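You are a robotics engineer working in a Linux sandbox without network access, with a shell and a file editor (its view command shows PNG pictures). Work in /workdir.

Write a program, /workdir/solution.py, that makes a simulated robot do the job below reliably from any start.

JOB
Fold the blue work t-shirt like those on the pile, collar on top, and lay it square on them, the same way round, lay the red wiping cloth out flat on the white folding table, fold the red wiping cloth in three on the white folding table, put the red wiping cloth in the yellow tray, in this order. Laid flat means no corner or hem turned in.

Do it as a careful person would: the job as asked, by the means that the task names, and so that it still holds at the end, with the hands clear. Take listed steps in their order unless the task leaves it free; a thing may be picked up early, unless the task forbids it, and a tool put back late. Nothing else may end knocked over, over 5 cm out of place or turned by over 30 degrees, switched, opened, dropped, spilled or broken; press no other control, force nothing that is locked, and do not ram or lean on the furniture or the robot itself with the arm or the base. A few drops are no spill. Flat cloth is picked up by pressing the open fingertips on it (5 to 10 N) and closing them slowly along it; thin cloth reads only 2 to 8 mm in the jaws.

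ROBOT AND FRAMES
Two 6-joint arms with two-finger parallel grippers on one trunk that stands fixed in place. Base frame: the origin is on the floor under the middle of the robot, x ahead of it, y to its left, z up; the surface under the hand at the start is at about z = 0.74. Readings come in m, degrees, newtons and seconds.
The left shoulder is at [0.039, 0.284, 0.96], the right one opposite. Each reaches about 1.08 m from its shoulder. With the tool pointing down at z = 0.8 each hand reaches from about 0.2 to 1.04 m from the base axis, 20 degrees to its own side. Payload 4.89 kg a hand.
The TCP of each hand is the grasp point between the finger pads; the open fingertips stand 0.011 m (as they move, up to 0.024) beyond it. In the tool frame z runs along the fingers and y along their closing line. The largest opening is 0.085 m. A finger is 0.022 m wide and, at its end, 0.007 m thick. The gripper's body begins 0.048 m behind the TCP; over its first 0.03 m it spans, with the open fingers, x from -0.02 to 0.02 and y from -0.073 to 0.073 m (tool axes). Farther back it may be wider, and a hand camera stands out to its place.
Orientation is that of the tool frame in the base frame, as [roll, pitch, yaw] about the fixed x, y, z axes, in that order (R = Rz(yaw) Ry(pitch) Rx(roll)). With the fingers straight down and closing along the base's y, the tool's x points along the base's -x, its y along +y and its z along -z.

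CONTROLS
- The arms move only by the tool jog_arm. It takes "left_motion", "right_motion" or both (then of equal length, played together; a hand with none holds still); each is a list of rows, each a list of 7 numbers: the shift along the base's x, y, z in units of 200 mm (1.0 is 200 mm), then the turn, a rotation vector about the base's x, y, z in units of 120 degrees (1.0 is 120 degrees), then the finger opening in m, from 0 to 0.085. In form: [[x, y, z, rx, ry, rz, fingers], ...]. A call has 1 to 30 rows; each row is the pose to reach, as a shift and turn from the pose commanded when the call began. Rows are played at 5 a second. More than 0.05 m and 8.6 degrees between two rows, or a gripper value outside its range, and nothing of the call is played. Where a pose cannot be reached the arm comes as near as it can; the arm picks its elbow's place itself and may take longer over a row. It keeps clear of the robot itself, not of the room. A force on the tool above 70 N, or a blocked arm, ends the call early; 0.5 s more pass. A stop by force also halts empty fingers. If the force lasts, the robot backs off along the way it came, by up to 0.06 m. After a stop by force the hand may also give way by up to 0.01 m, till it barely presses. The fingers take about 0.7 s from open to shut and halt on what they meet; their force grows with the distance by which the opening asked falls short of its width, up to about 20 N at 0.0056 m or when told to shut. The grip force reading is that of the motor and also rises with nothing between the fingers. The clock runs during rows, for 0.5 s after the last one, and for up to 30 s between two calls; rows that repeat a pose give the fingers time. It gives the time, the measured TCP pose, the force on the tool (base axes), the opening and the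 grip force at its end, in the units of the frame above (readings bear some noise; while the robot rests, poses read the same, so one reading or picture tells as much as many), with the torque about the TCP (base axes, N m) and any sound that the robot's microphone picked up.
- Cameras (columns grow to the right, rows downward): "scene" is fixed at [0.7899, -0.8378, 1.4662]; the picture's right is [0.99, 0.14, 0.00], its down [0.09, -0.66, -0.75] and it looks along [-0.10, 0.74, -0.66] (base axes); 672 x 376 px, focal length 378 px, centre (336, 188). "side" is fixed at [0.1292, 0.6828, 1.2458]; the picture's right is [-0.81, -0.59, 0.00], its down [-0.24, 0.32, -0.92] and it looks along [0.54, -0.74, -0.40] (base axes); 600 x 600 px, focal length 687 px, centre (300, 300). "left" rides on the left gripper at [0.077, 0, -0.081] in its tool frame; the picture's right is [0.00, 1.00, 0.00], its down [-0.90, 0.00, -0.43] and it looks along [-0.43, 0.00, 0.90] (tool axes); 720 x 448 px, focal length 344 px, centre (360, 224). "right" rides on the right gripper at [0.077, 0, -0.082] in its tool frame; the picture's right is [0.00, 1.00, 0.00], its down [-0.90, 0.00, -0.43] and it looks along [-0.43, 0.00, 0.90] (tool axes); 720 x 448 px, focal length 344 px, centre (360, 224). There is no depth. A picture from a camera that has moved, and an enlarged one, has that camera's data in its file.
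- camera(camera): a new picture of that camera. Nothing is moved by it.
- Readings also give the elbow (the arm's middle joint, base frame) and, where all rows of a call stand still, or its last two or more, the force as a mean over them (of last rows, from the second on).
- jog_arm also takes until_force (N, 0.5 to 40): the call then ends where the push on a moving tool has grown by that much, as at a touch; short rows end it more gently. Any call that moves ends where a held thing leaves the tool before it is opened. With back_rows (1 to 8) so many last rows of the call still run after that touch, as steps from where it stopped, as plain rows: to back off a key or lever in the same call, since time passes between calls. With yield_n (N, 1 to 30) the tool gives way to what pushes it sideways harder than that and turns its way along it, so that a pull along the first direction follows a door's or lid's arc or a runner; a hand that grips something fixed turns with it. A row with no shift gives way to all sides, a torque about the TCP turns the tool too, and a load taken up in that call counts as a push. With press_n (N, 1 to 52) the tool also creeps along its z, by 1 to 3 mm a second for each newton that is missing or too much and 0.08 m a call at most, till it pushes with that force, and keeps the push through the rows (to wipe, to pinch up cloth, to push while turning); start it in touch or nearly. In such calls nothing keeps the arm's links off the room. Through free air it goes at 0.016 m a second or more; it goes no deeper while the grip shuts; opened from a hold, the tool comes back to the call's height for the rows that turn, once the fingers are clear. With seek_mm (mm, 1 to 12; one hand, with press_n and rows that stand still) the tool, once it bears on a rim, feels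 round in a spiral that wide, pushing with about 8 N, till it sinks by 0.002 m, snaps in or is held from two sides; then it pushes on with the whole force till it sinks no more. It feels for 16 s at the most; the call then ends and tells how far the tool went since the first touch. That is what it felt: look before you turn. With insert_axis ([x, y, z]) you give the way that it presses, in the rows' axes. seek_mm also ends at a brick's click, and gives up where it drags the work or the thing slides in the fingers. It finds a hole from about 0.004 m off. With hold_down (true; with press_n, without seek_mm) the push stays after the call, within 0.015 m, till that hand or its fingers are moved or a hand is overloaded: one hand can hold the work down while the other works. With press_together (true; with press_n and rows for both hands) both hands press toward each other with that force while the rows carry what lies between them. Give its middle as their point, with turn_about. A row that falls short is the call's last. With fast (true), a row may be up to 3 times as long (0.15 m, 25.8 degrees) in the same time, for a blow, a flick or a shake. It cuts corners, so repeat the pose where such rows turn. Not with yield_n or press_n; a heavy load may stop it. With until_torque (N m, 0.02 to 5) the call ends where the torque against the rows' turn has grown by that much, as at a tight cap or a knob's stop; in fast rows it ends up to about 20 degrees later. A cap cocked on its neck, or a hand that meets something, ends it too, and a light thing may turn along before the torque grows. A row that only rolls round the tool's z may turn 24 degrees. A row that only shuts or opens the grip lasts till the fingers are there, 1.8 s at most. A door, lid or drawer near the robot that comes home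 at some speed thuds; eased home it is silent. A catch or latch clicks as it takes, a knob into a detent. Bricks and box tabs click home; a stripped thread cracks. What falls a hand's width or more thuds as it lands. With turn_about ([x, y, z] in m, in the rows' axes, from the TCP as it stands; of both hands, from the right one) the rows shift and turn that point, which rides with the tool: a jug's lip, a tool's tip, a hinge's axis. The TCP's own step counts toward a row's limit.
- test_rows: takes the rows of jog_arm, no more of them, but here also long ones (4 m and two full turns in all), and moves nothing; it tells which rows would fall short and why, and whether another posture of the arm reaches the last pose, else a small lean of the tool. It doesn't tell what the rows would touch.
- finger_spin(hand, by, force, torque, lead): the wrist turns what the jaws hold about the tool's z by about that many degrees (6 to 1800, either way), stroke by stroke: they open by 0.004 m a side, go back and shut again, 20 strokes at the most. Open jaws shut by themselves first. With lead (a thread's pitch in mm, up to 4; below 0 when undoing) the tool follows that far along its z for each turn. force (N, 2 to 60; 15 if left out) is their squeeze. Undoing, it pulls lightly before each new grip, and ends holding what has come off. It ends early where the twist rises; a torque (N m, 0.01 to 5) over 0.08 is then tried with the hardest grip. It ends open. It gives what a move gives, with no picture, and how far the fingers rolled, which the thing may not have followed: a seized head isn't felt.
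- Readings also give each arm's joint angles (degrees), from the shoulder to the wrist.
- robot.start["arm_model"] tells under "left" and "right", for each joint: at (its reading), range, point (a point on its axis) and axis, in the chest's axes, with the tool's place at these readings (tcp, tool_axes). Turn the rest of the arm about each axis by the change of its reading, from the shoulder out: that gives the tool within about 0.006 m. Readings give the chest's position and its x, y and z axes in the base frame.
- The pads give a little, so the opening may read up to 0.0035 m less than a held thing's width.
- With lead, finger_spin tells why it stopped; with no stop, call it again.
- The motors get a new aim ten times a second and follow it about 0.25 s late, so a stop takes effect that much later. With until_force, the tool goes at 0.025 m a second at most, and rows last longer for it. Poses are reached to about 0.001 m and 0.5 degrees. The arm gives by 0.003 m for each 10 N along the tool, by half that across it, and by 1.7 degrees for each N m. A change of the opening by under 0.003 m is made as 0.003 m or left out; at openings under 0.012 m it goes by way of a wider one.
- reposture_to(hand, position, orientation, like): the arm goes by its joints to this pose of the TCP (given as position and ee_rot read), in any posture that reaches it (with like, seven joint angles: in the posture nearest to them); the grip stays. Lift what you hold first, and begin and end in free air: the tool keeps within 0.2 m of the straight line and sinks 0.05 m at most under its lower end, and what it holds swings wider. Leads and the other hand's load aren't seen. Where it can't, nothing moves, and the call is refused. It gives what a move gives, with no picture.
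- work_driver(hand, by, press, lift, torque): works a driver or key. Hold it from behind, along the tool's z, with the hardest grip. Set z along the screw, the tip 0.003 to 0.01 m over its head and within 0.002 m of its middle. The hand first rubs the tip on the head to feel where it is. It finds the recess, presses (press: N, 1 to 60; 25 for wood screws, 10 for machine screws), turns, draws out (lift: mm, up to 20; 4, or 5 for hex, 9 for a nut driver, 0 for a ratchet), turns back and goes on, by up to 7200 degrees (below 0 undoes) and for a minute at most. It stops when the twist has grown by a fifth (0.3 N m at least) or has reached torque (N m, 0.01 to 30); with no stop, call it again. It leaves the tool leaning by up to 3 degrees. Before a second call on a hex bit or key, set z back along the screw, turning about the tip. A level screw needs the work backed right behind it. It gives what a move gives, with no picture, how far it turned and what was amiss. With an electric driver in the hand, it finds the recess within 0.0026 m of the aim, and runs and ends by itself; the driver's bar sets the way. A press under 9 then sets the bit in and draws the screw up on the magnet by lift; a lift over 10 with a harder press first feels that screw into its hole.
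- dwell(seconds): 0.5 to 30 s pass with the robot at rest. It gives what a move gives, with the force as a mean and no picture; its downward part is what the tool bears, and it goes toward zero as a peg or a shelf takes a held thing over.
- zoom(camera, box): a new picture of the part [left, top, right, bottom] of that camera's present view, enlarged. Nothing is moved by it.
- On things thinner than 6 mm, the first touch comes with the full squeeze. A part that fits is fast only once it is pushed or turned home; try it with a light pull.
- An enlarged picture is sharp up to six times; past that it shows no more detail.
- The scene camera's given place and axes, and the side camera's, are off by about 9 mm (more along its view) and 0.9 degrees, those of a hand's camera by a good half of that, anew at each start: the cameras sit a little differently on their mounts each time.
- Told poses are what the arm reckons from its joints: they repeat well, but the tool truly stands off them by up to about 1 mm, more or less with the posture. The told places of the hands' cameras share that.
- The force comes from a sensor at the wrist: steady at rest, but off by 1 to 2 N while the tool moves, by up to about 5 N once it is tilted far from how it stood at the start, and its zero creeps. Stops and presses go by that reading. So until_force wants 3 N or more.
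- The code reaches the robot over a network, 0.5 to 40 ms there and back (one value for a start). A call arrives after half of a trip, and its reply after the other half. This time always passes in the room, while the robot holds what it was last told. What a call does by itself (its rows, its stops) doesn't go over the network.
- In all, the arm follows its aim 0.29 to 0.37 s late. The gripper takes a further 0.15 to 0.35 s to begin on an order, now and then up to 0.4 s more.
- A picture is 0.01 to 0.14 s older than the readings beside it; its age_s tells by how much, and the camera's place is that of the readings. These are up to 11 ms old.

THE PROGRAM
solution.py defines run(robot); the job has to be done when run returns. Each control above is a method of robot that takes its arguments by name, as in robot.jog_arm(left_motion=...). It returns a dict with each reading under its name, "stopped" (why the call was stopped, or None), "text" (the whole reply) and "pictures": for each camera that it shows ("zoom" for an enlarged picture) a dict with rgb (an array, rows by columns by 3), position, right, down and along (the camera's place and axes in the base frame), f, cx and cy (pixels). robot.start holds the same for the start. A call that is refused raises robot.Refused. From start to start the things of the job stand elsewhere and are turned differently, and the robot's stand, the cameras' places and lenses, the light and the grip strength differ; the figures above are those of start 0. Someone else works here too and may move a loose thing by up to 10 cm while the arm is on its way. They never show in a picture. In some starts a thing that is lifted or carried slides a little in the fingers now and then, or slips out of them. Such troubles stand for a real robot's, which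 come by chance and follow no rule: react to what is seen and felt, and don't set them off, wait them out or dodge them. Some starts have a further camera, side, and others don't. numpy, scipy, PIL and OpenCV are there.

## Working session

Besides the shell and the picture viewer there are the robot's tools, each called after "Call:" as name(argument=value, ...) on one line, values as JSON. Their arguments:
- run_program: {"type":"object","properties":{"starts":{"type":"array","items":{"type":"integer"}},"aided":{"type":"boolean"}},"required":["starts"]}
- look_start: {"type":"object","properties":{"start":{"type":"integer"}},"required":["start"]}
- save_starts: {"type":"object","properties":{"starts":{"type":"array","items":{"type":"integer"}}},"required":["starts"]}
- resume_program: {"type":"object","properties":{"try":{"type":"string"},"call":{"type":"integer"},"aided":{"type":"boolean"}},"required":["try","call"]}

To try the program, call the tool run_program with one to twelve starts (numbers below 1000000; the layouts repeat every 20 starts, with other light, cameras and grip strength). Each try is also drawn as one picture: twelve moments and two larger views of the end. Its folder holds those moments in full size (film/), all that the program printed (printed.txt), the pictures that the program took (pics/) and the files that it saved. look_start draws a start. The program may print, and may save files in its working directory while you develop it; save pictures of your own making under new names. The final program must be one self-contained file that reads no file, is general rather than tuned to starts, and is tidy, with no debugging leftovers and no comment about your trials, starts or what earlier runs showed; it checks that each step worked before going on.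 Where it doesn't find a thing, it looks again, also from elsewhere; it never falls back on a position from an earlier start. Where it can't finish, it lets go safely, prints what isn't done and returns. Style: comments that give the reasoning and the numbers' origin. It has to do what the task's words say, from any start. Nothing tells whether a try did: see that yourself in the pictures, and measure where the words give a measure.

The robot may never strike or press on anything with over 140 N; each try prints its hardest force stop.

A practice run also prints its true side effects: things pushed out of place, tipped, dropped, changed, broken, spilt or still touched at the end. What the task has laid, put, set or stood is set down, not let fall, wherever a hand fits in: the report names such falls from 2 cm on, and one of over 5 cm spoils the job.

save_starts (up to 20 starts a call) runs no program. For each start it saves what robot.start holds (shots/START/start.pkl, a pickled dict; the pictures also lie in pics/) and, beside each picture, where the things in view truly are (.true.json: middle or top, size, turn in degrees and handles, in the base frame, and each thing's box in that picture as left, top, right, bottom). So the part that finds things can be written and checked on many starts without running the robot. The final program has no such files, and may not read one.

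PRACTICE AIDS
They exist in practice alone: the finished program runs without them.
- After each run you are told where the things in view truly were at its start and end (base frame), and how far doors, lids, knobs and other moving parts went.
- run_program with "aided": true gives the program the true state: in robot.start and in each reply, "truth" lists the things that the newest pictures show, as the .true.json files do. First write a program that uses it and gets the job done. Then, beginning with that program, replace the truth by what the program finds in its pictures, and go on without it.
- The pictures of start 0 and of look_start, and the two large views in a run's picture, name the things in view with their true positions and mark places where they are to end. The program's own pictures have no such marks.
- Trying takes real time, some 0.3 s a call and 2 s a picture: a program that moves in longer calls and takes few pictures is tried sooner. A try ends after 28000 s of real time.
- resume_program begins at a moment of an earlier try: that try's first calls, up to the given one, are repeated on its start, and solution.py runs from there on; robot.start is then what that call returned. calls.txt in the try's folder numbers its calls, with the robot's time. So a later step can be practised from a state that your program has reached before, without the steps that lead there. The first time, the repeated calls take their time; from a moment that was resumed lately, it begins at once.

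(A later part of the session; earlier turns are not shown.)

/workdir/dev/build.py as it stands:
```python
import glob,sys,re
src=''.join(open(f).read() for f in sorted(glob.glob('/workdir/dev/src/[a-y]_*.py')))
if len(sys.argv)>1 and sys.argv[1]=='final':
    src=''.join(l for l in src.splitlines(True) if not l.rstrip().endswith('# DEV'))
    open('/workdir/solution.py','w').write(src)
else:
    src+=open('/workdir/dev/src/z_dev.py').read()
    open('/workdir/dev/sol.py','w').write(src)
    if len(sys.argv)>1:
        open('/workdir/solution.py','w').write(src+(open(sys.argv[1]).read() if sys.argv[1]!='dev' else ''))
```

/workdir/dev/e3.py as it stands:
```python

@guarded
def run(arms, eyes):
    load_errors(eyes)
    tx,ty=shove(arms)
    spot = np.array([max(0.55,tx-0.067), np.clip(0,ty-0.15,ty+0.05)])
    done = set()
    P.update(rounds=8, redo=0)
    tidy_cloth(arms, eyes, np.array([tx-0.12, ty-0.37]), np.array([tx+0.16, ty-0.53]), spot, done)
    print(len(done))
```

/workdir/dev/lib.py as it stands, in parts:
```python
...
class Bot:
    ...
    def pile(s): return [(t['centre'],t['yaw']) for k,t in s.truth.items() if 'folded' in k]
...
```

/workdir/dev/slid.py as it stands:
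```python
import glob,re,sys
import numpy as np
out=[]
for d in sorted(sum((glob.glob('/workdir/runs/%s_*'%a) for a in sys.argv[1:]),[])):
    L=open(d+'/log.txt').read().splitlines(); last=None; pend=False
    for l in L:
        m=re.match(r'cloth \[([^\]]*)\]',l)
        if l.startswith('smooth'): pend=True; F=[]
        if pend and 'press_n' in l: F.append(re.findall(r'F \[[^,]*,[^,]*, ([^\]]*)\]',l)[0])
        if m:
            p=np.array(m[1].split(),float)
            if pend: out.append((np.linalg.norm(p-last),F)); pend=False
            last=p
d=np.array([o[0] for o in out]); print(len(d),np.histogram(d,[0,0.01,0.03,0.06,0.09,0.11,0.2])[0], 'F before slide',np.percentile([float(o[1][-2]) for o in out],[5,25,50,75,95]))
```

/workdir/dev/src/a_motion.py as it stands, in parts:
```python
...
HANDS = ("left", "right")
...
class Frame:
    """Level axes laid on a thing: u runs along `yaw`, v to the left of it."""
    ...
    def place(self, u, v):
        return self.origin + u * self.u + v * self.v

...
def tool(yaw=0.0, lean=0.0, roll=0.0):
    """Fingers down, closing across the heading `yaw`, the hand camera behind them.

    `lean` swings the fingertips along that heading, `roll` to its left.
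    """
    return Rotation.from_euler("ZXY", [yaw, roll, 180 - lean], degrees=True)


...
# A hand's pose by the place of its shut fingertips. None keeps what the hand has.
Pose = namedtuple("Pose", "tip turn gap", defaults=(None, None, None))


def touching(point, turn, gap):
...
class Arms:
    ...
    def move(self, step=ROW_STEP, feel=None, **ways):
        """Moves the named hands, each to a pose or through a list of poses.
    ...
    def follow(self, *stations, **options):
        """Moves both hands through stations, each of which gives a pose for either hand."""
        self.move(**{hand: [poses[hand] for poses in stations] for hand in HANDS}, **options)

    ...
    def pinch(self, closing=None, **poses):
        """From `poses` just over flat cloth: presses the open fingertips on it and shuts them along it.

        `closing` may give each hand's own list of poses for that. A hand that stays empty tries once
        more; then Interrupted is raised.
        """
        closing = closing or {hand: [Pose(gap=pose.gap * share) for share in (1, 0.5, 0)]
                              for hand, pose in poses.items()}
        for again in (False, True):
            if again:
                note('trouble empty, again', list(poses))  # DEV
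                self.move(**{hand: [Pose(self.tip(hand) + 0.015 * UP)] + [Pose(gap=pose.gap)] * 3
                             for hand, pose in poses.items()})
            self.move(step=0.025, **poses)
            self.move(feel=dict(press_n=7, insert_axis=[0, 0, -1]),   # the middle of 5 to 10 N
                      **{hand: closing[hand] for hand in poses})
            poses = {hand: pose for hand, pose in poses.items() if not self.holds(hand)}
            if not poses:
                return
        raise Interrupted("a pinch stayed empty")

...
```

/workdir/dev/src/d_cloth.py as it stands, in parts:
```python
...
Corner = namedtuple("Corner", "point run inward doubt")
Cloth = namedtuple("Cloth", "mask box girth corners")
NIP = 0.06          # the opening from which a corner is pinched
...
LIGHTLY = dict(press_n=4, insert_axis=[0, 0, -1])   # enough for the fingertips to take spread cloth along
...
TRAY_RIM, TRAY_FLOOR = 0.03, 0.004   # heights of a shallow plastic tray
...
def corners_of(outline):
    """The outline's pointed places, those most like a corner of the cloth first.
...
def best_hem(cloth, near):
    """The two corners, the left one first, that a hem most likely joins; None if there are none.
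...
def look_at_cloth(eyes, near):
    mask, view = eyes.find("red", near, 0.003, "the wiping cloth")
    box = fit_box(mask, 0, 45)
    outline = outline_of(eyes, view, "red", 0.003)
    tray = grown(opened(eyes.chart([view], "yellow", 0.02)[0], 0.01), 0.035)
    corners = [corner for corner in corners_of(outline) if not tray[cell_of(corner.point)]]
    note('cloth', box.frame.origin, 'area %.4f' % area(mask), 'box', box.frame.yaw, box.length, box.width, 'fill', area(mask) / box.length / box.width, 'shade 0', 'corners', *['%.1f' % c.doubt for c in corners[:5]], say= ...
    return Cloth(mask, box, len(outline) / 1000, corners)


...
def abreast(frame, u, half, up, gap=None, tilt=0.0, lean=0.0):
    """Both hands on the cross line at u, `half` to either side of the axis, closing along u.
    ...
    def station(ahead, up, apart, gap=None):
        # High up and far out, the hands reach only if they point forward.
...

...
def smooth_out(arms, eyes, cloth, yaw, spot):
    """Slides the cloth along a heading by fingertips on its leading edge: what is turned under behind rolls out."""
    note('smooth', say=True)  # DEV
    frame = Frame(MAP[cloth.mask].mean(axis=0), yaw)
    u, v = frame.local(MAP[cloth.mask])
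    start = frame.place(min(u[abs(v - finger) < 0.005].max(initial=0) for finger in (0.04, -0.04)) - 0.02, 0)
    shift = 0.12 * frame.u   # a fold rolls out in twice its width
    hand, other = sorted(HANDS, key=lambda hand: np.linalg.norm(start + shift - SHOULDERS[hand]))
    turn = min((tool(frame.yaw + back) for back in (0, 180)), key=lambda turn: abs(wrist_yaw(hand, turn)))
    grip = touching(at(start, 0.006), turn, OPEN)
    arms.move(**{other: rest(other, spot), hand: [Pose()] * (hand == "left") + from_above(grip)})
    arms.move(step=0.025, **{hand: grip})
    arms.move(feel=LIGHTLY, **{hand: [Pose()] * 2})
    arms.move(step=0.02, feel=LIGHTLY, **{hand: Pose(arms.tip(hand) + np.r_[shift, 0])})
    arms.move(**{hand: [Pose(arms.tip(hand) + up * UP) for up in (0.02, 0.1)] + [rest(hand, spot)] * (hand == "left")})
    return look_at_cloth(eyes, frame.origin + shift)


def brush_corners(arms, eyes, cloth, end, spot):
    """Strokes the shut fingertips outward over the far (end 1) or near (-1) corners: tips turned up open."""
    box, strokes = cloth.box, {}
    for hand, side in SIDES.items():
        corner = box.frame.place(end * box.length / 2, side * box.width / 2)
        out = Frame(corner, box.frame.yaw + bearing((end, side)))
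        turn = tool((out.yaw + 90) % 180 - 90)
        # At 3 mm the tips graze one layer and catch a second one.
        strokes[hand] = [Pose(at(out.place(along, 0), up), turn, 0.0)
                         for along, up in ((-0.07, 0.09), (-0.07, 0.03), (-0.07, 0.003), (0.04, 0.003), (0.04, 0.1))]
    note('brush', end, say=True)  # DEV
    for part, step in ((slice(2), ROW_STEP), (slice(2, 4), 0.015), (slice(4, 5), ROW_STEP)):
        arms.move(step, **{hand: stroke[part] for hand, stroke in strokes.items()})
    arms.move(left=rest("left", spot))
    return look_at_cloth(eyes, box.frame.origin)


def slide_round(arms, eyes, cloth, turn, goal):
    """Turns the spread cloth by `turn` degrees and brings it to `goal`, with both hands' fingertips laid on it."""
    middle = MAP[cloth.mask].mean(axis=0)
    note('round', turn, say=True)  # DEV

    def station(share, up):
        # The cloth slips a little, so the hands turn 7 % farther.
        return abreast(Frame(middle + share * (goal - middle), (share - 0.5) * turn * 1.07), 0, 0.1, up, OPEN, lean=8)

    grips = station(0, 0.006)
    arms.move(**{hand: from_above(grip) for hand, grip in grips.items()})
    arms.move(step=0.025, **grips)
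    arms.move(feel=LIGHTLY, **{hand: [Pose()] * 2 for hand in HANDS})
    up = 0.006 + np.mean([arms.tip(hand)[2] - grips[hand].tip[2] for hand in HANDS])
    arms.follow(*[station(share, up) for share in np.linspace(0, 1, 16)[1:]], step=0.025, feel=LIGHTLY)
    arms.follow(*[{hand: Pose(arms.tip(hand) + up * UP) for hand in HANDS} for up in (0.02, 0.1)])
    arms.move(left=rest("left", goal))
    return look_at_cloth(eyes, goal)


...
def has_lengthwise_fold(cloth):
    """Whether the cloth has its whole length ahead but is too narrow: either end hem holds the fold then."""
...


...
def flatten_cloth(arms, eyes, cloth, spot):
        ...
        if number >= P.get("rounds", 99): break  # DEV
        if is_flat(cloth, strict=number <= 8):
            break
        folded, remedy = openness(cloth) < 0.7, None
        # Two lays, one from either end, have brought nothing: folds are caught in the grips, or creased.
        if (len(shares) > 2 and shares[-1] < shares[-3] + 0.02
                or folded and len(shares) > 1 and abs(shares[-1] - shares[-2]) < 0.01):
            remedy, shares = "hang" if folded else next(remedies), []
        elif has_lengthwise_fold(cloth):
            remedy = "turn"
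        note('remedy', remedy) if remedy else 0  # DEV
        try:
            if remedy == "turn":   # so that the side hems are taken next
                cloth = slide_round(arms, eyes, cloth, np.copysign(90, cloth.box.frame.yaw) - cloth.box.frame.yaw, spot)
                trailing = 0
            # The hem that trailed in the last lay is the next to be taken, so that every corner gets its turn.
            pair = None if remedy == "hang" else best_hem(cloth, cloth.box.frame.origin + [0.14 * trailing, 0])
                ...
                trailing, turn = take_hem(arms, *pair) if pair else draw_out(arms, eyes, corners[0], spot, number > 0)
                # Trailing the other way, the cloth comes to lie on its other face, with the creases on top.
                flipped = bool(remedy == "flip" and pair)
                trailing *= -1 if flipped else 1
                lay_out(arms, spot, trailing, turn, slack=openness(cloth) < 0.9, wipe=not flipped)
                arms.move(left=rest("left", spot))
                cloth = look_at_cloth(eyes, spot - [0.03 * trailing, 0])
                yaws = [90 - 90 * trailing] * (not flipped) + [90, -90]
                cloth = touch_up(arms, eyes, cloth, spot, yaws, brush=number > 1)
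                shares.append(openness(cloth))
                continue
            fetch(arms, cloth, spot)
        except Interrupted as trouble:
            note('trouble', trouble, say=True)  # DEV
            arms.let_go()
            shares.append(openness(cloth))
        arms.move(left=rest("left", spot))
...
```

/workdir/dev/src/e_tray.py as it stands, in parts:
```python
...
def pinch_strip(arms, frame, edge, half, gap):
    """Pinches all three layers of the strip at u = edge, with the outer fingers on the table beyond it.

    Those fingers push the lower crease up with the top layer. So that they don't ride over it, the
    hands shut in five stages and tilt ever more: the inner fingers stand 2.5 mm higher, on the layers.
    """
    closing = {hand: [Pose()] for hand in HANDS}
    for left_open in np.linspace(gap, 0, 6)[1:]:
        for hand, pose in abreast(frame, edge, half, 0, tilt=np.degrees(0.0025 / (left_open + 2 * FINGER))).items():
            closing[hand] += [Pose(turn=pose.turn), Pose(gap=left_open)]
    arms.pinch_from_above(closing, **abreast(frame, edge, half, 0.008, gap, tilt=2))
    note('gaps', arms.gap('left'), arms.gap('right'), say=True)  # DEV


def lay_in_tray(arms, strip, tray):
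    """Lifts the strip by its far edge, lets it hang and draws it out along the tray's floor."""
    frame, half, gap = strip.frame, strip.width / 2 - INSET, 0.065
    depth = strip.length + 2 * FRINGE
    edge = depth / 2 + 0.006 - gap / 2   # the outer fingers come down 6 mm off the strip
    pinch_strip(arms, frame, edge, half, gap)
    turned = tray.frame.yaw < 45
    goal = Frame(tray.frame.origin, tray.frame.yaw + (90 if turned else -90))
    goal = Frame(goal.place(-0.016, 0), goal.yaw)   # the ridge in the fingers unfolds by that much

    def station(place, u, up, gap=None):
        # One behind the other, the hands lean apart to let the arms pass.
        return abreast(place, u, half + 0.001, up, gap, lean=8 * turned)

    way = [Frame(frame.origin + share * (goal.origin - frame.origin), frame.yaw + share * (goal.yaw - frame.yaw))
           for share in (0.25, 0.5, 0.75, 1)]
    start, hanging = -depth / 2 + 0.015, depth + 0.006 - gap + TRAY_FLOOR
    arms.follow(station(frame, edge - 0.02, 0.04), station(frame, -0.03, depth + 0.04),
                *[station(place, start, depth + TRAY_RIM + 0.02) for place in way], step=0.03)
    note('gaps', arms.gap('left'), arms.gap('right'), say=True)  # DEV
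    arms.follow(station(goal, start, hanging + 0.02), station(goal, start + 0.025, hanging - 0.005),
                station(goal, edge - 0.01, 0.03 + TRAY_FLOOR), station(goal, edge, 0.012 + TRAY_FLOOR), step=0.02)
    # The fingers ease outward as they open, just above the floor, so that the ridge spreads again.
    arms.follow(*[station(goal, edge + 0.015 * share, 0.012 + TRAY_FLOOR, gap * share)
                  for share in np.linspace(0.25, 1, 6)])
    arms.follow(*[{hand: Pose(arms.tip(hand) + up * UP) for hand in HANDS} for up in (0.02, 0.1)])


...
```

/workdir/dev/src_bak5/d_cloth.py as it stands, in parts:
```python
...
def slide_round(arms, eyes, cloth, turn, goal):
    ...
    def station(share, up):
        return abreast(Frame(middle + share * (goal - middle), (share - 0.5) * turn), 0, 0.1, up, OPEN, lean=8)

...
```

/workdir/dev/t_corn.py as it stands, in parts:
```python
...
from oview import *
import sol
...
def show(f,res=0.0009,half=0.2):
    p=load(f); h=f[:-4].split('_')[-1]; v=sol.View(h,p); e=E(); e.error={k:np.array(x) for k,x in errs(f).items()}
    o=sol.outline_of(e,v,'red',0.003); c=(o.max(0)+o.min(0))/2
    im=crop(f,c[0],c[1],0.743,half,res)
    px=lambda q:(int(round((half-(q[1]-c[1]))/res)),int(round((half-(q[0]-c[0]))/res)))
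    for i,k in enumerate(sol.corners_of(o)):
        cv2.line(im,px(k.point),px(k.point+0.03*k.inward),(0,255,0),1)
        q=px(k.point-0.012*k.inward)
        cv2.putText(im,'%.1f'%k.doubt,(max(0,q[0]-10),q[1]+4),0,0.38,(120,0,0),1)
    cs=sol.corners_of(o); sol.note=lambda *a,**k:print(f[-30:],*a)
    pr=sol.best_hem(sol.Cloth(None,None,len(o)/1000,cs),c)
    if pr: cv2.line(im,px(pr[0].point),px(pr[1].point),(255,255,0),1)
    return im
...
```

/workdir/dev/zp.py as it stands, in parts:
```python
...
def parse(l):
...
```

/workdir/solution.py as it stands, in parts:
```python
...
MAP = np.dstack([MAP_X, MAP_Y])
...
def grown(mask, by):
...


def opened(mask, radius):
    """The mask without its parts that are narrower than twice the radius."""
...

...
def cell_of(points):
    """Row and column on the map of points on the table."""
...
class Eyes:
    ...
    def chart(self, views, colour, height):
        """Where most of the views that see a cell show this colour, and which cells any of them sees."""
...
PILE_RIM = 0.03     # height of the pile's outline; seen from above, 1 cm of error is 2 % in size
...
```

```bash
cd /workdir/dev; python3 - <<'E'
def sub(f,a,b,n=1):
    s=open('src/'+f).read(); assert s.count(a)==n,(f,a,s.count(a)); open('src/'+f,'w').write(s.replace(a,b))
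sub('a_motion.py','''        closing = closing or {hand: [Pose(gap=pose.gap * share) for share in (1, 0.5, 0)]
                              for hand, pose in poses.items()}''','''        closing = closing or {hand: [Pose(gap=pose.gap / 2), Pose(gap=0.0)] for hand, pose in poses.items()}''')
sub('a_motion.py','''**{hand: closing[hand] for hand in poses})''','''**{hand: SETTLE + closing[hand] for hand in poses})''')
sub('a_motion.py','''defaults=(None, None, None))
''','''defaults=(None, None, None))
SETTLE = [Pose()] * 5   # a press that starts 5 mm over the table takes a second to build up
''')
sub('e_tray.py','''    closing = {hand: [Pose()] for hand in HANDS}''','''    closing = {hand: [] for hand in HANDS}''')
sub('d_cloth.py','''arms.move(feel=LIGHTLY, **{hand: [Pose()] * 2})''','''arms.move(feel=LIGHTLY, **{hand: SETTLE})''')
sub('d_cloth.py','''arms.move(feel=LIGHTLY, **{hand: [Pose()] * 2 for hand in HANDS})''','''arms.move(feel=LIGHTLY, left=SETTLE, right=SETTLE)''')
sub('d_cloth.py','''Cloth = namedtuple("Cloth", "mask box girth corners")''','''# `blocked` marks the cells near the tray and the pile.
Cloth = namedtuple("Cloth", "mask box girth corners blocked")''')
sub('d_cloth.py','''    tray = grown(opened(eyes.chart([view], "yellow", 0.02)[0], 0.01), 0.035)
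    corners = [corner for corner in corners_of(outline) if not tray[cell_of(corner.point)]]''','''    things = eyes.chart([view], "yellow", TRAY_RIM)[0] | eyes.chart([view], "blue", PILE_RIM)[0]
    blocked = grown(opened(things, 0.01), 0.035)
    corners = [corner for corner in corners_of(outline) if not blocked[cell_of(corner.point)]]''')
sub('d_cloth.py','''len(outline) / 1000, corners)''','''len(outline) / 1000, corners, blocked)''')
sub('d_cloth.py','''    shift = 0.12 * frame.u   # a fold rolls out in twice its width
''','''    # A fold rolls out in twice its width.
    shifts = [length * frame.u for length in (0.12, 0.08, 0.04)]
    shift = next((shift for shift in shifts if not cloth.blocked[cell_of(MAP[cloth.mask] + shift)].any()), None)
    if shift is None:
        return cloth
''')
sub('d_cloth.py','''        turn = tool((out.yaw + 90) % 180 - 90)
''','''        if cloth.blocked[cell_of(out.place(0.04, 0))]:
            return cloth
        turn = tool((out.yaw + 90) % 180 - 90)
''')
sub('d_cloth.py','brush=number > 1','brush=number > 0')
sub('d_cloth.py','''        elif has_lengthwise_fold(cloth):''','''        elif has_lengthwise_fold(cloth) or not folded and not best_hem(cloth, spot):''')
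sub('d_cloth.py','''        # The cloth slips a little, so the hands turn 7 % farther.
        return abreast(Frame(middle + share * (goal - middle), (share - 0.5) * turn * 1.07)''','''        return abreast(Frame(middle + share * (goal - middle), (share - 0.5) * turn)''')
sub('e_tray.py','''    # The fingers ease outward as they open, just above the floor, so that the ridge spreads again.
    arms.follow(*[station(goal, edge + 0.015 * share, 0.012 + TRAY_FLOOR, gap * share)
                  for share in np.linspace(0.25, 1, 6)])
''','''    # Barely open and just over the three layers, the fingers wipe the pinched ridge outward again.
    arms.follow(*[station(goal, edge + ahead, up + TRAY_FLOOR, gap) for ahead, up, gap in (
        (0, 0.012, 0.02), (0, 0.011, 0.02), (0.002, 0.01, 0.02), (0.025, 0.009, 0.02), (0.045, 0.009, 0.02))], step=0.01)
''')
E
sed -i 's/sol.Cloth(None,None,len(o)\/1000,cs)/sol.Cloth(None,None,len(o)\/1000,cs,None)/' t_corn.py
python3 build.py e3.py; python3 -c "import ast;ast.parse(open('/workdir/solution.py').read())"
```

```text
(no output)
```

Call:
run_program(starts=[200,203,204,211,24,14,35,33,21,19,27,32], aided=true)

```text
start 200: the program ran to its end; ended at 361 s after 154 calls; force stops 0; side effects: none; picture: runs/083_start200/film.png
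truly, at the start (base frame, m): blue work t-shirt middle [0.668, 0.21, 0.742], its own corners (two of the hem, then the upper outer ends) [[0.301, 0.459, 0.742], [0.301, -0.039, 0.742], [0.85, -0.152, 0.741], [0.85, 0.572, 0.741]], the middle of its top edge [0.982, 0.21, 0.742], 100% lying open; red wiping cloth middle [0.533, -0.16, 0.756], its own corners [[0.472, -0.106, 0.741], [0.426, -0.196, 0.741], [0.664, -0.199, 0.741], [0.529, -0.052, 0.741]], 34% lying open; white folding table top [0.655, 0.212, 0.74], turned 90.0 degrees; wiper tray top [0.839, -0.328, 0.744], turned -83.0 degrees; yellow tray middle [0.839, -0.328, 0.755], turned -83.0 degrees
truly, at the end (base frame, m): blue work t-shirt middle [0.82, 0.614, 0.779], its own corners (two of the hem, then the upper outer ends) [[0.785, 0.583, 0.741], [0.876, 0.688, 0.742], [0.872, 0.609, 0.741], [0.775, 0.768, 0.741]], the middle of its top edge [0.887, 0.638, 0.746], 14% lying open; red wiping cloth middle [0.83, -0.318, 0.747], its own corners [[0.952, -0.232, 0.745], [0.695, -0.257, 0.745], [0.707, -0.405, 0.746], [0.966, -0.377, 0.753]], 50% lying open; white folding table top [0.655, 0.212, 0.74], turned 90.0 degrees; wiper tray top [0.833, -0.332, 0.744], turned -83.0 degrees; folded blue t-shirt middle [0.494, 0.646, 0.769], turned -87.0 degrees; folded blue t-shirt middle [0.499, 0.653, 0.75], turned -90.0 degrees
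2

start 203: the program ran to its end; ended at 195 s after 85 calls; force stops 0; side effects: none; picture: runs/083_start203/film.png
truly, at the start (base frame, m): blue work t-shirt middle [0.668, 0.26, 0.742], its own corners (two of the hem, then the upper outer ends) [[0.301, 0.509, 0.742], [0.301, 0.011, 0.742], [0.85, -0.102, 0.741], [0.85, 0.622, 0.741]], the middle of its top edge [0.982, 0.26, 0.742], 100% lying open; red wiping cloth middle [0.532, -0.11, 0.757], its own corners [[0.472, -0.055, 0.741], [0.426, -0.146, 0.741], [0.664, -0.157, 0.773], [0.528, 0.0, 0.741]], 33% lying open; white folding table top [0.655, 0.262, 0.74], turned 90.0 degrees; wiper tray top [0.805, -0.245, 0.744], turned -90.0 degrees; yellow tray middle [0.805, -0.245, 0.755], turned -90.0 degrees
truly, at the end (base frame, m): blue work t-shirt middle [0.818, 0.67, 0.783], its own corners (two of the hem, then the upper outer ends) [[0.74, 0.691, 0.742], [0.828, 0.708, 0.741], [0.878, 0.664, 0.741], [0.787, 0.832, 0.745]], the middle of its top edge [0.872, 0.685, 0.753], 14% lying open; red wiping cloth middle [0.8, -0.23, 0.747], its own corners [[0.669, -0.296, 0.745], [0.928, -0.307, 0.749], [0.929, -0.166, 0.745], [0.669, -0.162, 0.745]], 48% lying open; white folding table top [0.655, 0.262, 0.74], turned 90.0 degrees; wiper tray top [0.805, -0.247, 0.744], turned -90.0 degrees; folded blue t-shirt middle [0.503, 0.711, 0.769], turned -88.0 degrees; folded blue t-shirt middle [0.508, 0.717, 0.75], turned -91.0 degrees
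2

start 204: the program ran to its end; ended at 206 s after 93 calls; force stops 0; side effects: none; picture: runs/083_start204/film.png
truly, at the start (base frame, m): blue work t-shirt middle [0.618, 0.16, 0.742], its own corners (two of the hem, then the upper outer ends) [[0.251, 0.409, 0.742], [0.251, -0.089, 0.742], [0.8, -0.202, 0.741], [0.8, 0.522, 0.741]], the middle of its top edge [0.932, 0.16, 0.742], 100% lying open; red wiping cloth middle [0.482, -0.21, 0.757], its own corners [[0.422, -0.155, 0.741], [0.376, -0.246, 0.741], [0.614, -0.257, 0.773], [0.478, -0.1, 0.741]], 33% lying open; white folding table top [0.605, 0.162, 0.74], turned 90.0 degrees; wiper tray top [0.755, -0.345, 0.744], turned -90.0 degrees; yellow tray middle [0.755, -0.345, 0.755], turned -90.0 degrees
truly, at the end (base frame, m): blue work t-shirt middle [0.813, 0.571, 0.781], its own corners (two of the hem, then the upper outer ends) [[0.756, 0.514, 0.742], [0.864, 0.59, 0.741], [0.881, 0.532, 0.741], [0.757, 0.672, 0.741]], the middle of its top edge [0.88, 0.57, 0.749], 12% lying open; red wiping cloth middle [0.753, -0.326, 0.747], its own corners [[0.883, -0.295, 0.748], [0.631, -0.261, 0.756], [0.624, -0.403, 0.745], [0.885, -0.388, 0.745]], 44% lying open; white folding table top [0.605, 0.162, 0.74], turned 90.0 degrees; wiper tray top [0.756, -0.347, 0.744], turned -90.0 degrees; folded blue t-shirt middle [0.448, 0.61, 0.769], turned -91.0 degrees; folded blue t-shirt middle [0.454, 0.616, 0.75], turned -93.0 degrees; yellow tray middle [0.756, -0.347, 0.755], turned -90.0 degrees
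2

start 211: the program ran to its end; ended at 198 s after 82 calls; force stops 0; side effects: none; picture: runs/083_start211/film.png
truly, at the start (base frame, m): blue work t-shirt middle [0.568, 0.16, 0.742], its own corners (two of the hem, then the upper outer ends) [[0.201, 0.409, 0.742], [0.201, -0.089, 0.742], [0.75, -0.202, 0.741], [0.75, 0.522, 0.741]], the middle of its top edge [0.882, 0.16, 0.742], 100% lying open; red wiping cloth middle [0.433, -0.21, 0.756], its own corners [[0.372, -0.156, 0.741], [0.326, -0.246, 0.741], [0.564, -0.249, 0.741], [0.429, -0.102, 0.741]], 34% lying open; white folding table top [0.555, 0.162, 0.74], turned 90.0 degrees; wiper tray top [0.735, -0.417, 0.744], turned -94.0 degrees; yellow tray middle [0.735, -0.417, 0.755], turned -94.0 degrees; green lead middle [0.421, -0.61, 0.743]
truly, at the end (base frame, m): blue work t-shirt middle [0.757, 0.567, 0.783], its own corners (two of the hem, then the upper outer ends) [[0.666, 0.556, 0.741], [0.79, 0.611, 0.744], [0.797, 0.545, 0.742], [0.703, 0.667, 0.741]], the middle of its top edge [0.846, 0.549, 0.742], 13% lying open; red wiping cloth middle [0.73, -0.4, 0.747], its own corners [[0.594, -0.467, 0.745], [0.859, -0.474, 0.746], [0.863, -0.338, 0.747], [0.605, -0.321, 0.745]], 50% lying open; white folding table top [0.555, 0.162, 0.74], turned 90.0 degrees; wiper tray top [0.73, -0.419, 0.744], turned -94.0 degrees; folded blue t-shirt middle [0.4, 0.606, 0.769], turned -87.0 degrees; folded blue t-shirt middle [0.406, 0.613, 0.75], turned -89.0 degrees; yellow tray middle [0.73, -0.419, 0.755], turned -94.0 degrees
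2

start 24: the program ran to its end; ended at 223 s after 94 calls; force stops 0; side effects: none; picture: runs/083_start24/film.png
truly, at the start (base frame, m): blue work t-shirt middle [0.618, 0.16, 0.742], its own corners (two of the hem, then the upper outer ends) [[0.251, 0.409, 0.742], [0.251, -0.089, 0.742], [0.801, -0.202, 0.741], [0.8, 0.522, 0.741]], the middle of its top edge [0.931, 0.16, 0.742], 100% lying open; red wiping cloth middle [0.482, -0.21, 0.757], its own corners [[0.422, -0.155, 0.741], [0.376, -0.246, 0.741], [0.614, -0.257, 0.773], [0.478, -0.1, 0.741]], 33% lying open; white folding table top [0.605, 0.163, 0.74], turned 90.0 degrees; wiper tray top [0.755, -0.345, 0.744], turned -90.0 degrees; yellow tray middle [0.755, -0.345, 0.755], turned -90.0 degrees; green lead middle [0.471, -0.61, 0.743]; green plug middle [0.361, -0.578, 0.747], turned 90.0 degrees
truly, at the end (base frame, m): blue work t-shirt middle [0.805, 0.559, 0.785], its own corners (two of the hem, then the upper outer ends) [[0.756, 0.547, 0.741], [0.803, 0.655, 0.743], [0.838, 0.601, 0.741], [0.739, 0.68, 0.742]], the middle of its top edge [0.894, 0.541, 0.747], 13% lying open; red wiping cloth middle [0.753, -0.301, 0.752], its own corners [[0.886, -0.298, 0.773], [0.653, -0.246, 0.781], [0.618, -0.329, 0.745], [0.874, -0.344, 0.745]], 31% lying open; white folding table top [0.605, 0.163, 0.74], turned 90.0 degrees; wiper tray top [0.755, -0.344, 0.744], turned -90.0 degrees; folded blue t-shirt middle [0.448, 0.61, 0.769], turned -91.0 degrees; folded blue t-shirt middle [0.454, 0.616, 0.75], turned -93.0 degrees; yellow tray middle [0.755, -0.344, 0.755], turned -90.0 degrees
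1

start 14: the program ran to its end; ended at 198 s after 82 calls; force stops 0; side effects: none; picture: runs/083_start14/film.png
truly, at the start (base frame, m): blue work t-shirt middle [0.718, 0.16, 0.742], its own corners (two of the hem, then the upper outer ends) [[0.351, 0.409, 0.742], [0.351, -0.089, 0.742], [0.901, -0.202, 0.741], [0.9, 0.522, 0.741]], the middle of its top edge [1.031, 0.16, 0.742], 100% lying open; red wiping cloth middle [0.583, -0.209, 0.756], its own corners [[0.522, -0.156, 0.741], [0.476, -0.246, 0.741], [0.714, -0.249, 0.741], [0.579, -0.102, 0.741]], 34% lying open; white folding table top [0.705, 0.163, 0.74], turned 90.0 degrees; wiper tray top [0.883, -0.418, 0.744], turned 87.0 degrees; yellow tray middle [0.883, -0.418, 0.755], turned 87.0 degrees; green lead middle [0.571, -0.61, 0.743]; green plug middle [0.461, -0.578, 0.747], turned 90.0 degrees; folded blue t-shirt middle [0.555, 0.613, 0.769], turned -89.0 degrees
truly, at the end (base frame, m): blue work t-shirt middle [0.827, 0.557, 0.785], its own corners (two of the hem, then the upper outer ends) [[0.759, 0.499, 0.742], [0.847, 0.582, 0.748], [0.889, 0.528, 0.741], [0.773, 0.671, 0.741]], the middle of its top edge [0.903, 0.587, 0.752], 13% lying open; red wiping cloth middle [0.868, -0.405, 0.747], its own corners [[0.725, -0.439, 0.745], [0.983, -0.492, 0.747], [1.001, -0.378, 0.745], [0.75, -0.329, 0.752]], 40% lying open; white folding table top [0.705, 0.163, 0.74], turned 90.0 degrees; wiper tray top [0.875, -0.42, 0.744], turned 86.0 degrees; folded blue t-shirt middle [0.555, 0.613, 0.769], turned -89.0 degrees; folded blue t-shirt middle [0.56, 0.619, 0.75], turned -92.0 degrees
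3

start 35: the program ran to its end; ended at 279 s after 112 calls; force stops 0; side effects: none; picture: runs/083_start35/film.png
truly, at the start (base frame, m): blue work t-shirt middle [0.668, 0.21, 0.742], its own corners (two of the hem, then the upper outer ends) [[0.301, 0.459, 0.742], [0.301, -0.039, 0.742], [0.851, -0.152, 0.741], [0.85, 0.572, 0.741]], the middle of its top edge [0.981, 0.21, 0.742], 100% lying open; red wiping cloth middle [0.533, -0.159, 0.756], its own corners [[0.472, -0.106, 0.741], [0.426, -0.196, 0.741], [0.664, -0.199, 0.741], [0.529, -0.052, 0.741]], 34% lying open; white folding table top [0.655, 0.213, 0.74], turned 90.0 degrees; wiper tray top [0.847, -0.373, 0.744], turned 18.0 degrees; green lead middle [0.521, -0.56, 0.743]; green plug middle [0.411, -0.528, 0.747], turned 90.0 degrees; yellow tray middle [0.847, -0.373, 0.755], turned 18.0 degrees; green plug middle [0.411, -0.592, 0.747], turned 90.0 degrees
truly, at the end (base frame, m): blue work t-shirt middle [0.829, 0.618, 0.782], its own corners (two of the hem, then the upper outer ends) [[0.78, 0.586, 0.741], [0.867, 0.686, 0.742], [0.878, 0.599, 0.741], [0.791, 0.756, 0.741]], the middle of its top edge [0.889, 0.649, 0.75], 12% lying open; red wiping cloth middle [0.856, -0.371, 0.748], its own corners [[0.752, -0.27, 0.745], [0.831, -0.516, 0.749], [0.935, -0.479, 0.745], [0.885, -0.226, 0.746]], 45% lying open; white folding table top [0.655, 0.213, 0.74], turned 90.0 degrees; wiper tray top [0.848, -0.375, 0.744], turned 18.0 degrees; folded blue t-shirt middle [0.514, 0.665, 0.769], turned -89.0 degrees; folded blue t-shirt middle [0.52, 0.671, 0.75], turned -92.0 degrees
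2

start 33: the program ran to its end; ended at 194 s after 82 calls; force stops 0; side effects: none; picture: runs/083_start33/film.png
truly, at the start (base frame, m): blue work t-shirt middle [0.568, 0.11, 0.742], its own corners (two of the hem, then the upper outer ends) [[0.201, 0.359, 0.742], [0.201, -0.139, 0.742], [0.751, -0.252, 0.741], [0.75, 0.472, 0.741]], the middle of its top edge [0.881, 0.11, 0.742], 100% lying open; red wiping cloth middle [0.433, -0.259, 0.756], its own corners [[0.372, -0.206, 0.741], [0.326, -0.296, 0.741], [0.564, -0.299, 0.741], [0.429, -0.152, 0.741]], 34% lying open; white folding table top [0.555, 0.113, 0.74], turned 90.0 degrees; wiper tray top [0.774, -0.465, 0.744], turned -177.0 degrees; yellow tray middle [0.774, -0.465, 0.755], turned -177.0 degrees; green lead middle [0.421, -0.66, 0.743]; green plug middle [0.311, -0.628, 0.747], turned 90.0 degrees
truly, at the end (base frame, m): blue work t-shirt middle [0.755, 0.525, 0.782], its own corners (two of the hem, then the upper outer ends) [[0.718, 0.497, 0.741], [0.803, 0.568, 0.741], [0.793, 0.524, 0.741], [0.694, 0.652, 0.741]], the middle of its top edge [0.817, 0.531, 0.752], 13% lying open; red wiping cloth middle [0.815, -0.459, 0.75], its own corners [[0.723, -0.345, 0.745], [0.773, -0.601, 0.745], [0.893, -0.568, 0.771], [0.851, -0.318, 0.76]], 44% lying open; white folding table top [0.555, 0.113, 0.74], turned 90.0 degrees; wiper tray top [0.775, -0.467, 0.744], turned -177.0 degrees; folded blue t-shirt middle [0.379, 0.543, 0.769], turned -89.0 degrees; folded blue t-shirt middle [0.385, 0.549, 0.75], turned -92.0 degrees; yellow tray middle [0.775, -0.467, 0.755], turned -177.0 degrees
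1

start 21: the program ran to its end; ended at 189 s after 82 calls; force stops 0; side effects: none; picture: runs/083_start21/film.png
truly, at the start (base frame, m): blue work t-shirt middle [0.618, 0.11, 0.742], its own corners (two of the hem, then the upper outer ends) [[0.251, 0.359, 0.742], [0.251, -0.139, 0.742], [0.8, -0.252, 0.741], [0.8, 0.472, 0.741]], the middle of its top edge [0.932, 0.11, 0.742], 100% lying open; red wiping cloth middle [0.483, -0.26, 0.756], its own corners [[0.422, -0.206, 0.741], [0.376, -0.296, 0.741], [0.614, -0.299, 0.741], [0.479, -0.152, 0.741]], 34% lying open; white folding table top [0.605, 0.112, 0.74], turned 90.0 degrees; wiper tray top [0.688, -0.458, 0.744], turned -86.0 degrees; yellow tray middle [0.688, -0.458, 0.755], turned -86.0 degrees; green lead middle [0.471, -0.66, 0.743]; green plug middle [0.361, -0.628, 0.747], turned 90.0 degrees
truly, at the end (base frame, m): blue work t-shirt middle [0.8, 0.512, 0.783], its own corners (two of the hem, then the upper outer ends) [[0.768, 0.514, 0.741], [0.838, 0.578, 0.741], [0.852, 0.526, 0.741], [0.744, 0.645, 0.741]], the middle of its top edge [0.891, 0.521, 0.742], 13% lying open; red wiping cloth middle [0.688, -0.437, 0.747], its own corners [[0.562, -0.516, 0.745], [0.825, -0.497, 0.745], [0.809, -0.361, 0.745], [0.551, -0.38, 0.745]], 48% lying open; white folding table top [0.605, 0.112, 0.74], turned 90.0 degrees; wiper tray top [0.688, -0.46, 0.744], turned -86.0 degrees; folded blue t-shirt middle [0.45, 0.558, 0.769], turned -89.0 degrees; folded blue t-shirt middle [0.456, 0.564, 0.75], turned -92.0 degrees; yellow tray middle [0.688, -0.46, 0.755], turned -86.0 degrees
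2

start 19: the program ran to its end; ended at 330 s after 137 calls; force stops 0; side effects: none; picture: runs/083_start19/film.png
truly, at the start (base frame, m): blue work t-shirt middle [0.568, 0.11, 0.742], its own corners (two of the hem, then the upper outer ends) [[0.201, 0.359, 0.742], [0.201, -0.139, 0.742], [0.75, -0.252, 0.741], [0.75, 0.472, 0.741]], the middle of its top edge [0.882, 0.11, 0.742], 100% lying open; red wiping cloth middle [0.432, -0.26, 0.757], its own corners [[0.372, -0.205, 0.741], [0.326, -0.296, 0.741], [0.564, -0.307, 0.773], [0.428, -0.15, 0.741]], 33% lying open; white folding table top [0.555, 0.112, 0.74], turned 90.0 degrees; wiper tray top [0.705, -0.395, 0.744], turned -90.0 degrees; yellow tray middle [0.705, -0.395, 0.755], turned -90.0 degrees
truly, at the end (base frame, m): blue work t-shirt middle [0.758, 0.498, 0.777], its own corners (two of the hem, then the upper outer ends) [[0.647, 0.427, 0.753], [0.711, 0.4, 0.752], [0.745, 0.461, 0.743], [0.722, 0.597, 0.741]], the middle of its top edge [0.883, 0.478, 0.759], 25% lying open; red wiping cloth middle [0.708, -0.383, 0.748], its own corners [[0.83, -0.314, 0.748], [0.586, -0.345, 0.745], [0.574, -0.455, 0.745], [0.838, -0.449, 0.75]], 44% lying open; white folding table top [0.555, 0.112, 0.74], turned 90.0 degrees; wiper tray top [0.706, -0.397, 0.744], turned -90.0 degrees; folded blue t-shirt middle [0.376, 0.555, 0.769], turned -89.0 degrees; folded blue t-shirt middle [0.382, 0.562, 0.75], turned -92.0 degrees; yellow tray middle [0.706, -0.397, 0.755], turned -90.0 degrees
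3

start 27: the program ran to its end; ended at 230 s after 94 calls; force stops 0; side effects: none; picture: runs/083_start27/film.png
truly, at the start (base frame, m): blue work t-shirt middle [0.618, 0.21, 0.742], its own corners (two of the hem, then the upper outer ends) [[0.251, 0.459, 0.742], [0.251, -0.039, 0.742], [0.8, -0.152, 0.741], [0.8, 0.572, 0.741]], the middle of its top edge [0.932, 0.21, 0.742], 100% lying open; red wiping cloth middle [0.482, -0.16, 0.757], its own corners [[0.422, -0.105, 0.741], [0.376, -0.196, 0.741], [0.614, -0.207, 0.773], [0.478, -0.05, 0.741]], 33% lying open; white folding table top [0.605, 0.212, 0.74], turned 90.0 degrees; wiper tray top [0.755, -0.295, 0.744], turned -90.0 degrees; yellow tray middle [0.755, -0.295, 0.755], turned -90.0 degrees
truly, at the end (base frame, m): blue work t-shirt middle [0.808, 0.609, 0.782], its own corners (two of the hem, then the upper outer ends) [[0.767, 0.564, 0.741], [0.838, 0.634, 0.744], [0.85, 0.569, 0.741], [0.755, 0.745, 0.746]], the middle of its top edge [0.873, 0.613, 0.745], 14% lying open; red wiping cloth middle [0.758, -0.273, 0.747], its own corners [[0.625, -0.33, 0.745], [0.884, -0.356, 0.745], [0.891, -0.212, 0.746], [0.629, -0.205, 0.745]], 48% lying open; white folding table top [0.605, 0.212, 0.74], turned 90.0 degrees; wiper tray top [0.754, -0.296, 0.744], turned -91.0 degrees; folded blue t-shirt middle [0.438, 0.648, 0.769], turned -85.0 degrees; folded blue t-shirt middle [0.443, 0.655, 0.75], turned -87.0 degrees; yellow tray middle [0.754, -0.296, 0.755], turned -91.0 degrees
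2

start 32: the program ran to its end; ended at 230 s after 94 calls; force stops 0; side effects: none; picture: runs/083_start32/film.png
truly, at the start (base frame, m): blue work t-shirt middle [0.718, 0.21, 0.742], its own corners (two of the hem, then the upper outer ends) [[0.351, 0.459, 0.742], [0.351, -0.039, 0.742], [0.9, -0.152, 0.741], [0.9, 0.572, 0.741]], the middle of its top edge [1.032, 0.21, 0.742], 100% lying open; red wiping cloth middle [0.582, -0.16, 0.757], its own corners [[0.522, -0.105, 0.741], [0.476, -0.196, 0.741], [0.714, -0.207, 0.773], [0.578, -0.05, 0.741]], 33% lying open; white folding table top [0.705, 0.212, 0.74], turned 90.0 degrees; wiper tray top [0.855, -0.295, 0.744], turned -90.0 degrees; yellow tray middle [0.855, -0.295, 0.755], turned -90.0 degrees; green plug middle [0.461, -0.528, 0.747], turned 90.0 degrees; green lead middle [0.571, -0.56, 0.743]
truly, at the end (base frame, m): blue work t-shirt middle [0.829, 0.617, 0.783], its own corners (two of the hem, then the upper outer ends) [[0.791, 0.594, 0.742], [0.859, 0.646, 0.742], [0.873, 0.604, 0.741], [0.778, 0.767, 0.742]], the middle of its top edge [0.888, 0.623, 0.742], 13% lying open; red wiping cloth middle [0.853, -0.276, 0.747], its own corners [[0.985, -0.211, 0.745], [0.727, -0.205, 0.754], [0.72, -0.344, 0.745], [0.985, -0.349, 0.746]], 48% lying open; white folding table top [0.705, 0.212, 0.74], turned 90.0 degrees; wiper tray top [0.854, -0.297, 0.744], turned -90.0 degrees; folded blue t-shirt middle [0.539, 0.655, 0.769], turned -90.0 degrees; folded blue t-shirt middle [0.545, 0.661, 0.75], turned -93.0 degrees
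2
```

```bash
cd /workdir; python3 dev/cl.py runs/083_*; cd dev; python3 slid.py 083; python3 zp.py 083; python3 build.py; python3 strips.py 8 ../runs/083_*; python3 -c "
import cv2;i=cv2.imread('m.png');cv2.imwrite('m.png',cv2.resize(i,None,fx=0.75,fy=0.75,interpolation=cv2.INTER_AREA))"
```

```text
start14 249 L-17 707 S 749c1.6(18) S 763c0.8(8) R-10 763c0.9(8) 290f97 290f97 g9/8 g7/7 288f93
start19 244 333 L+18 409 L-21 695 S 750c4.6(55) S 753c4.0(52) S 752c4.9(54) B1 757c-(51) B-1 761c4.5(51) L+21 746c1.3(8) S 762c1.4(9) R88 759c1.6(9) 289f96 290f96 g9/7 g5/6 320
start200 244 L-18 633 S 649 S 652 S 651 <turn> R82 653 L+21 666 S 693 S 667 S 670 L-22 673 S 741c3.5(59) S 751c1.6(9) R86 750c1.7(10) 284f97 284f97 g8/8 g7/7 360
start203 245 453 L+23 699 S 756c1.1(10) R-85 757c0.7(7) 288f96 287f97 g6/7 g6/7 337
start204 243 414 L+23 631 S 757c1.3(11) R76 758c1.5(11) R6 758c1.4(11) 286f97 286f97 g6/5 g6/4 327
start21 245 L-18 577 S 660 S 750c1.4(6) R-5 753c1.7(6) 286f96 287f96 g7/7 g7/7 344
start211 244 L-21 682 S 743c2.3(9) S 748c1.8(9) R-17 742c3.2(10) 285f98 284f97 g5/5 g5/5 353
start24 242 282 L+17 387 L-21 688 S 750c1.6(9) R83 742c1.5(11) 241f95 242f95 g6/5 g4/3 224f89
start27 244 305 L+18 380 L-22 691 S 763c1.2(5) R-86 762c1.2(5) 287f96 287f96 g9/7 g6/6 341
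start32 241 324 L+14 400 L-2 691 S 752c1.4(5) R86 752c1.8(7) 288f97 288f97 g7/8 g6/7 350
start33 248 L-18 647 S 687 S 758c0.8(6) R-6 758c1.4(7) 290f96 290f96 g11/10 g8/10 339
start35 246 L-18 615 S 665 S 668 S 664 L+15 652 S 699 S 749c2.0(6) R1 751c1.7(6) 283f96 283f96 g10/8 g6/7 325
30 [ 0  0  0  1  7 22] F before slide [0.7   4.15  5.    6.125 7.02 ]
/083_start14 dur 3.8 z 0.742 0.741 -> 0.741 0.741 F 0.5 0.1 -> 7.0 7.5 gaps 0.002 0.0023 area 0.0290 box 0.25 0.112 0.268 fill 0.966 shade
/083_start19 dur 4.2 z 0.742 0.741 -> 0.741 0.74 F 0.3 1.0 -> 6.3 6.8 gaps 0.002 0.002 area 0.0289 box -3. 0.112 0.269 fill 0.96 shade
083_start200 dur 7.9 z 0.741 0.741 -> 0.741 0.741 F 0.4 -0.2 -> 6.7 7.2 gaps 0.002 0.0049 area 0.0284 box 1. 0.11 0.267 fill 0.968 shade
083_start203 dur 3.2 z 0.741 0.741 -> 0.741 0.741 F 1.5 0.4 -> 7.2 8.0 gaps 0.0019 0.0019 area 0.0288 box 0.75 0.112 0.269 fill 0.961 shade
083_start204 dur 3.6 z 0.741 0.741 -> 0.742 0.74 F 0.0 1.2 -> 6.6 7.0 gaps 0.0021 0.0021 ] area 0.0286 box -1. 0.11 0.268 fill 0.966
/083_start21 dur 4.2 z 0.741 0.741 -> 0.741 0.741 F 0.7 0.3 -> 6.6 8.0 gaps 0.0021 0.0021 area 0.0286 box 0.5 0.11 0.268 fill 0.965 shade
083_start211 dur 8.1 z 0.741 0.741 -> 0.741 0.74 F 1.0 0.0 -> 7.2 6.3 gaps 0.002 0.0023 ] area 0.0285 box 0. 0.11 0.266 fill 0.975
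/083_start24 dur 7.7 z 0.741 0.741 -> 0.741 0.741 F 0.3 0.4 -> 6.7 8.4 gaps 0.0024 0.0024 area 0.0241 box -4. 0.095 0.267 fill 0.952 shade
/083_start27 dur 3.5 z 0.741 0.741 -> 0.742 0.741 F -1.0 0.1 -> 8.1 7.8 gaps 0.002 0.002 area 0.0287 box 1.75 0.112 0.268 fill 0.959 shade
/083_start32 dur 8.2 z 0.741 0.741 -> 0.741 0.741 F 0.6 0.2 -> 6.3 6.2 gaps 0.0025 0.0025 area 0.0288 box -1.75 0.112 0.267 fill 0.967 shade
/083_start33 dur 4.2 z 0.74 0.741 -> 0.741 0.741 F 1.4 0.1 -> 7.6 6.5 gaps 0.002 0.002 area 0.0290 box 2. 0.112 0.269 fill 0.962 shade
/083_start35 dur 7.7 z 0.74 0.741 -> 0.741 0.741 F 0.3 0.3 -> 7.8 7.2 gaps 0.004 0.0022 area 0.0283 box 0. 0.11 0.268 fill 0.959 shade
```

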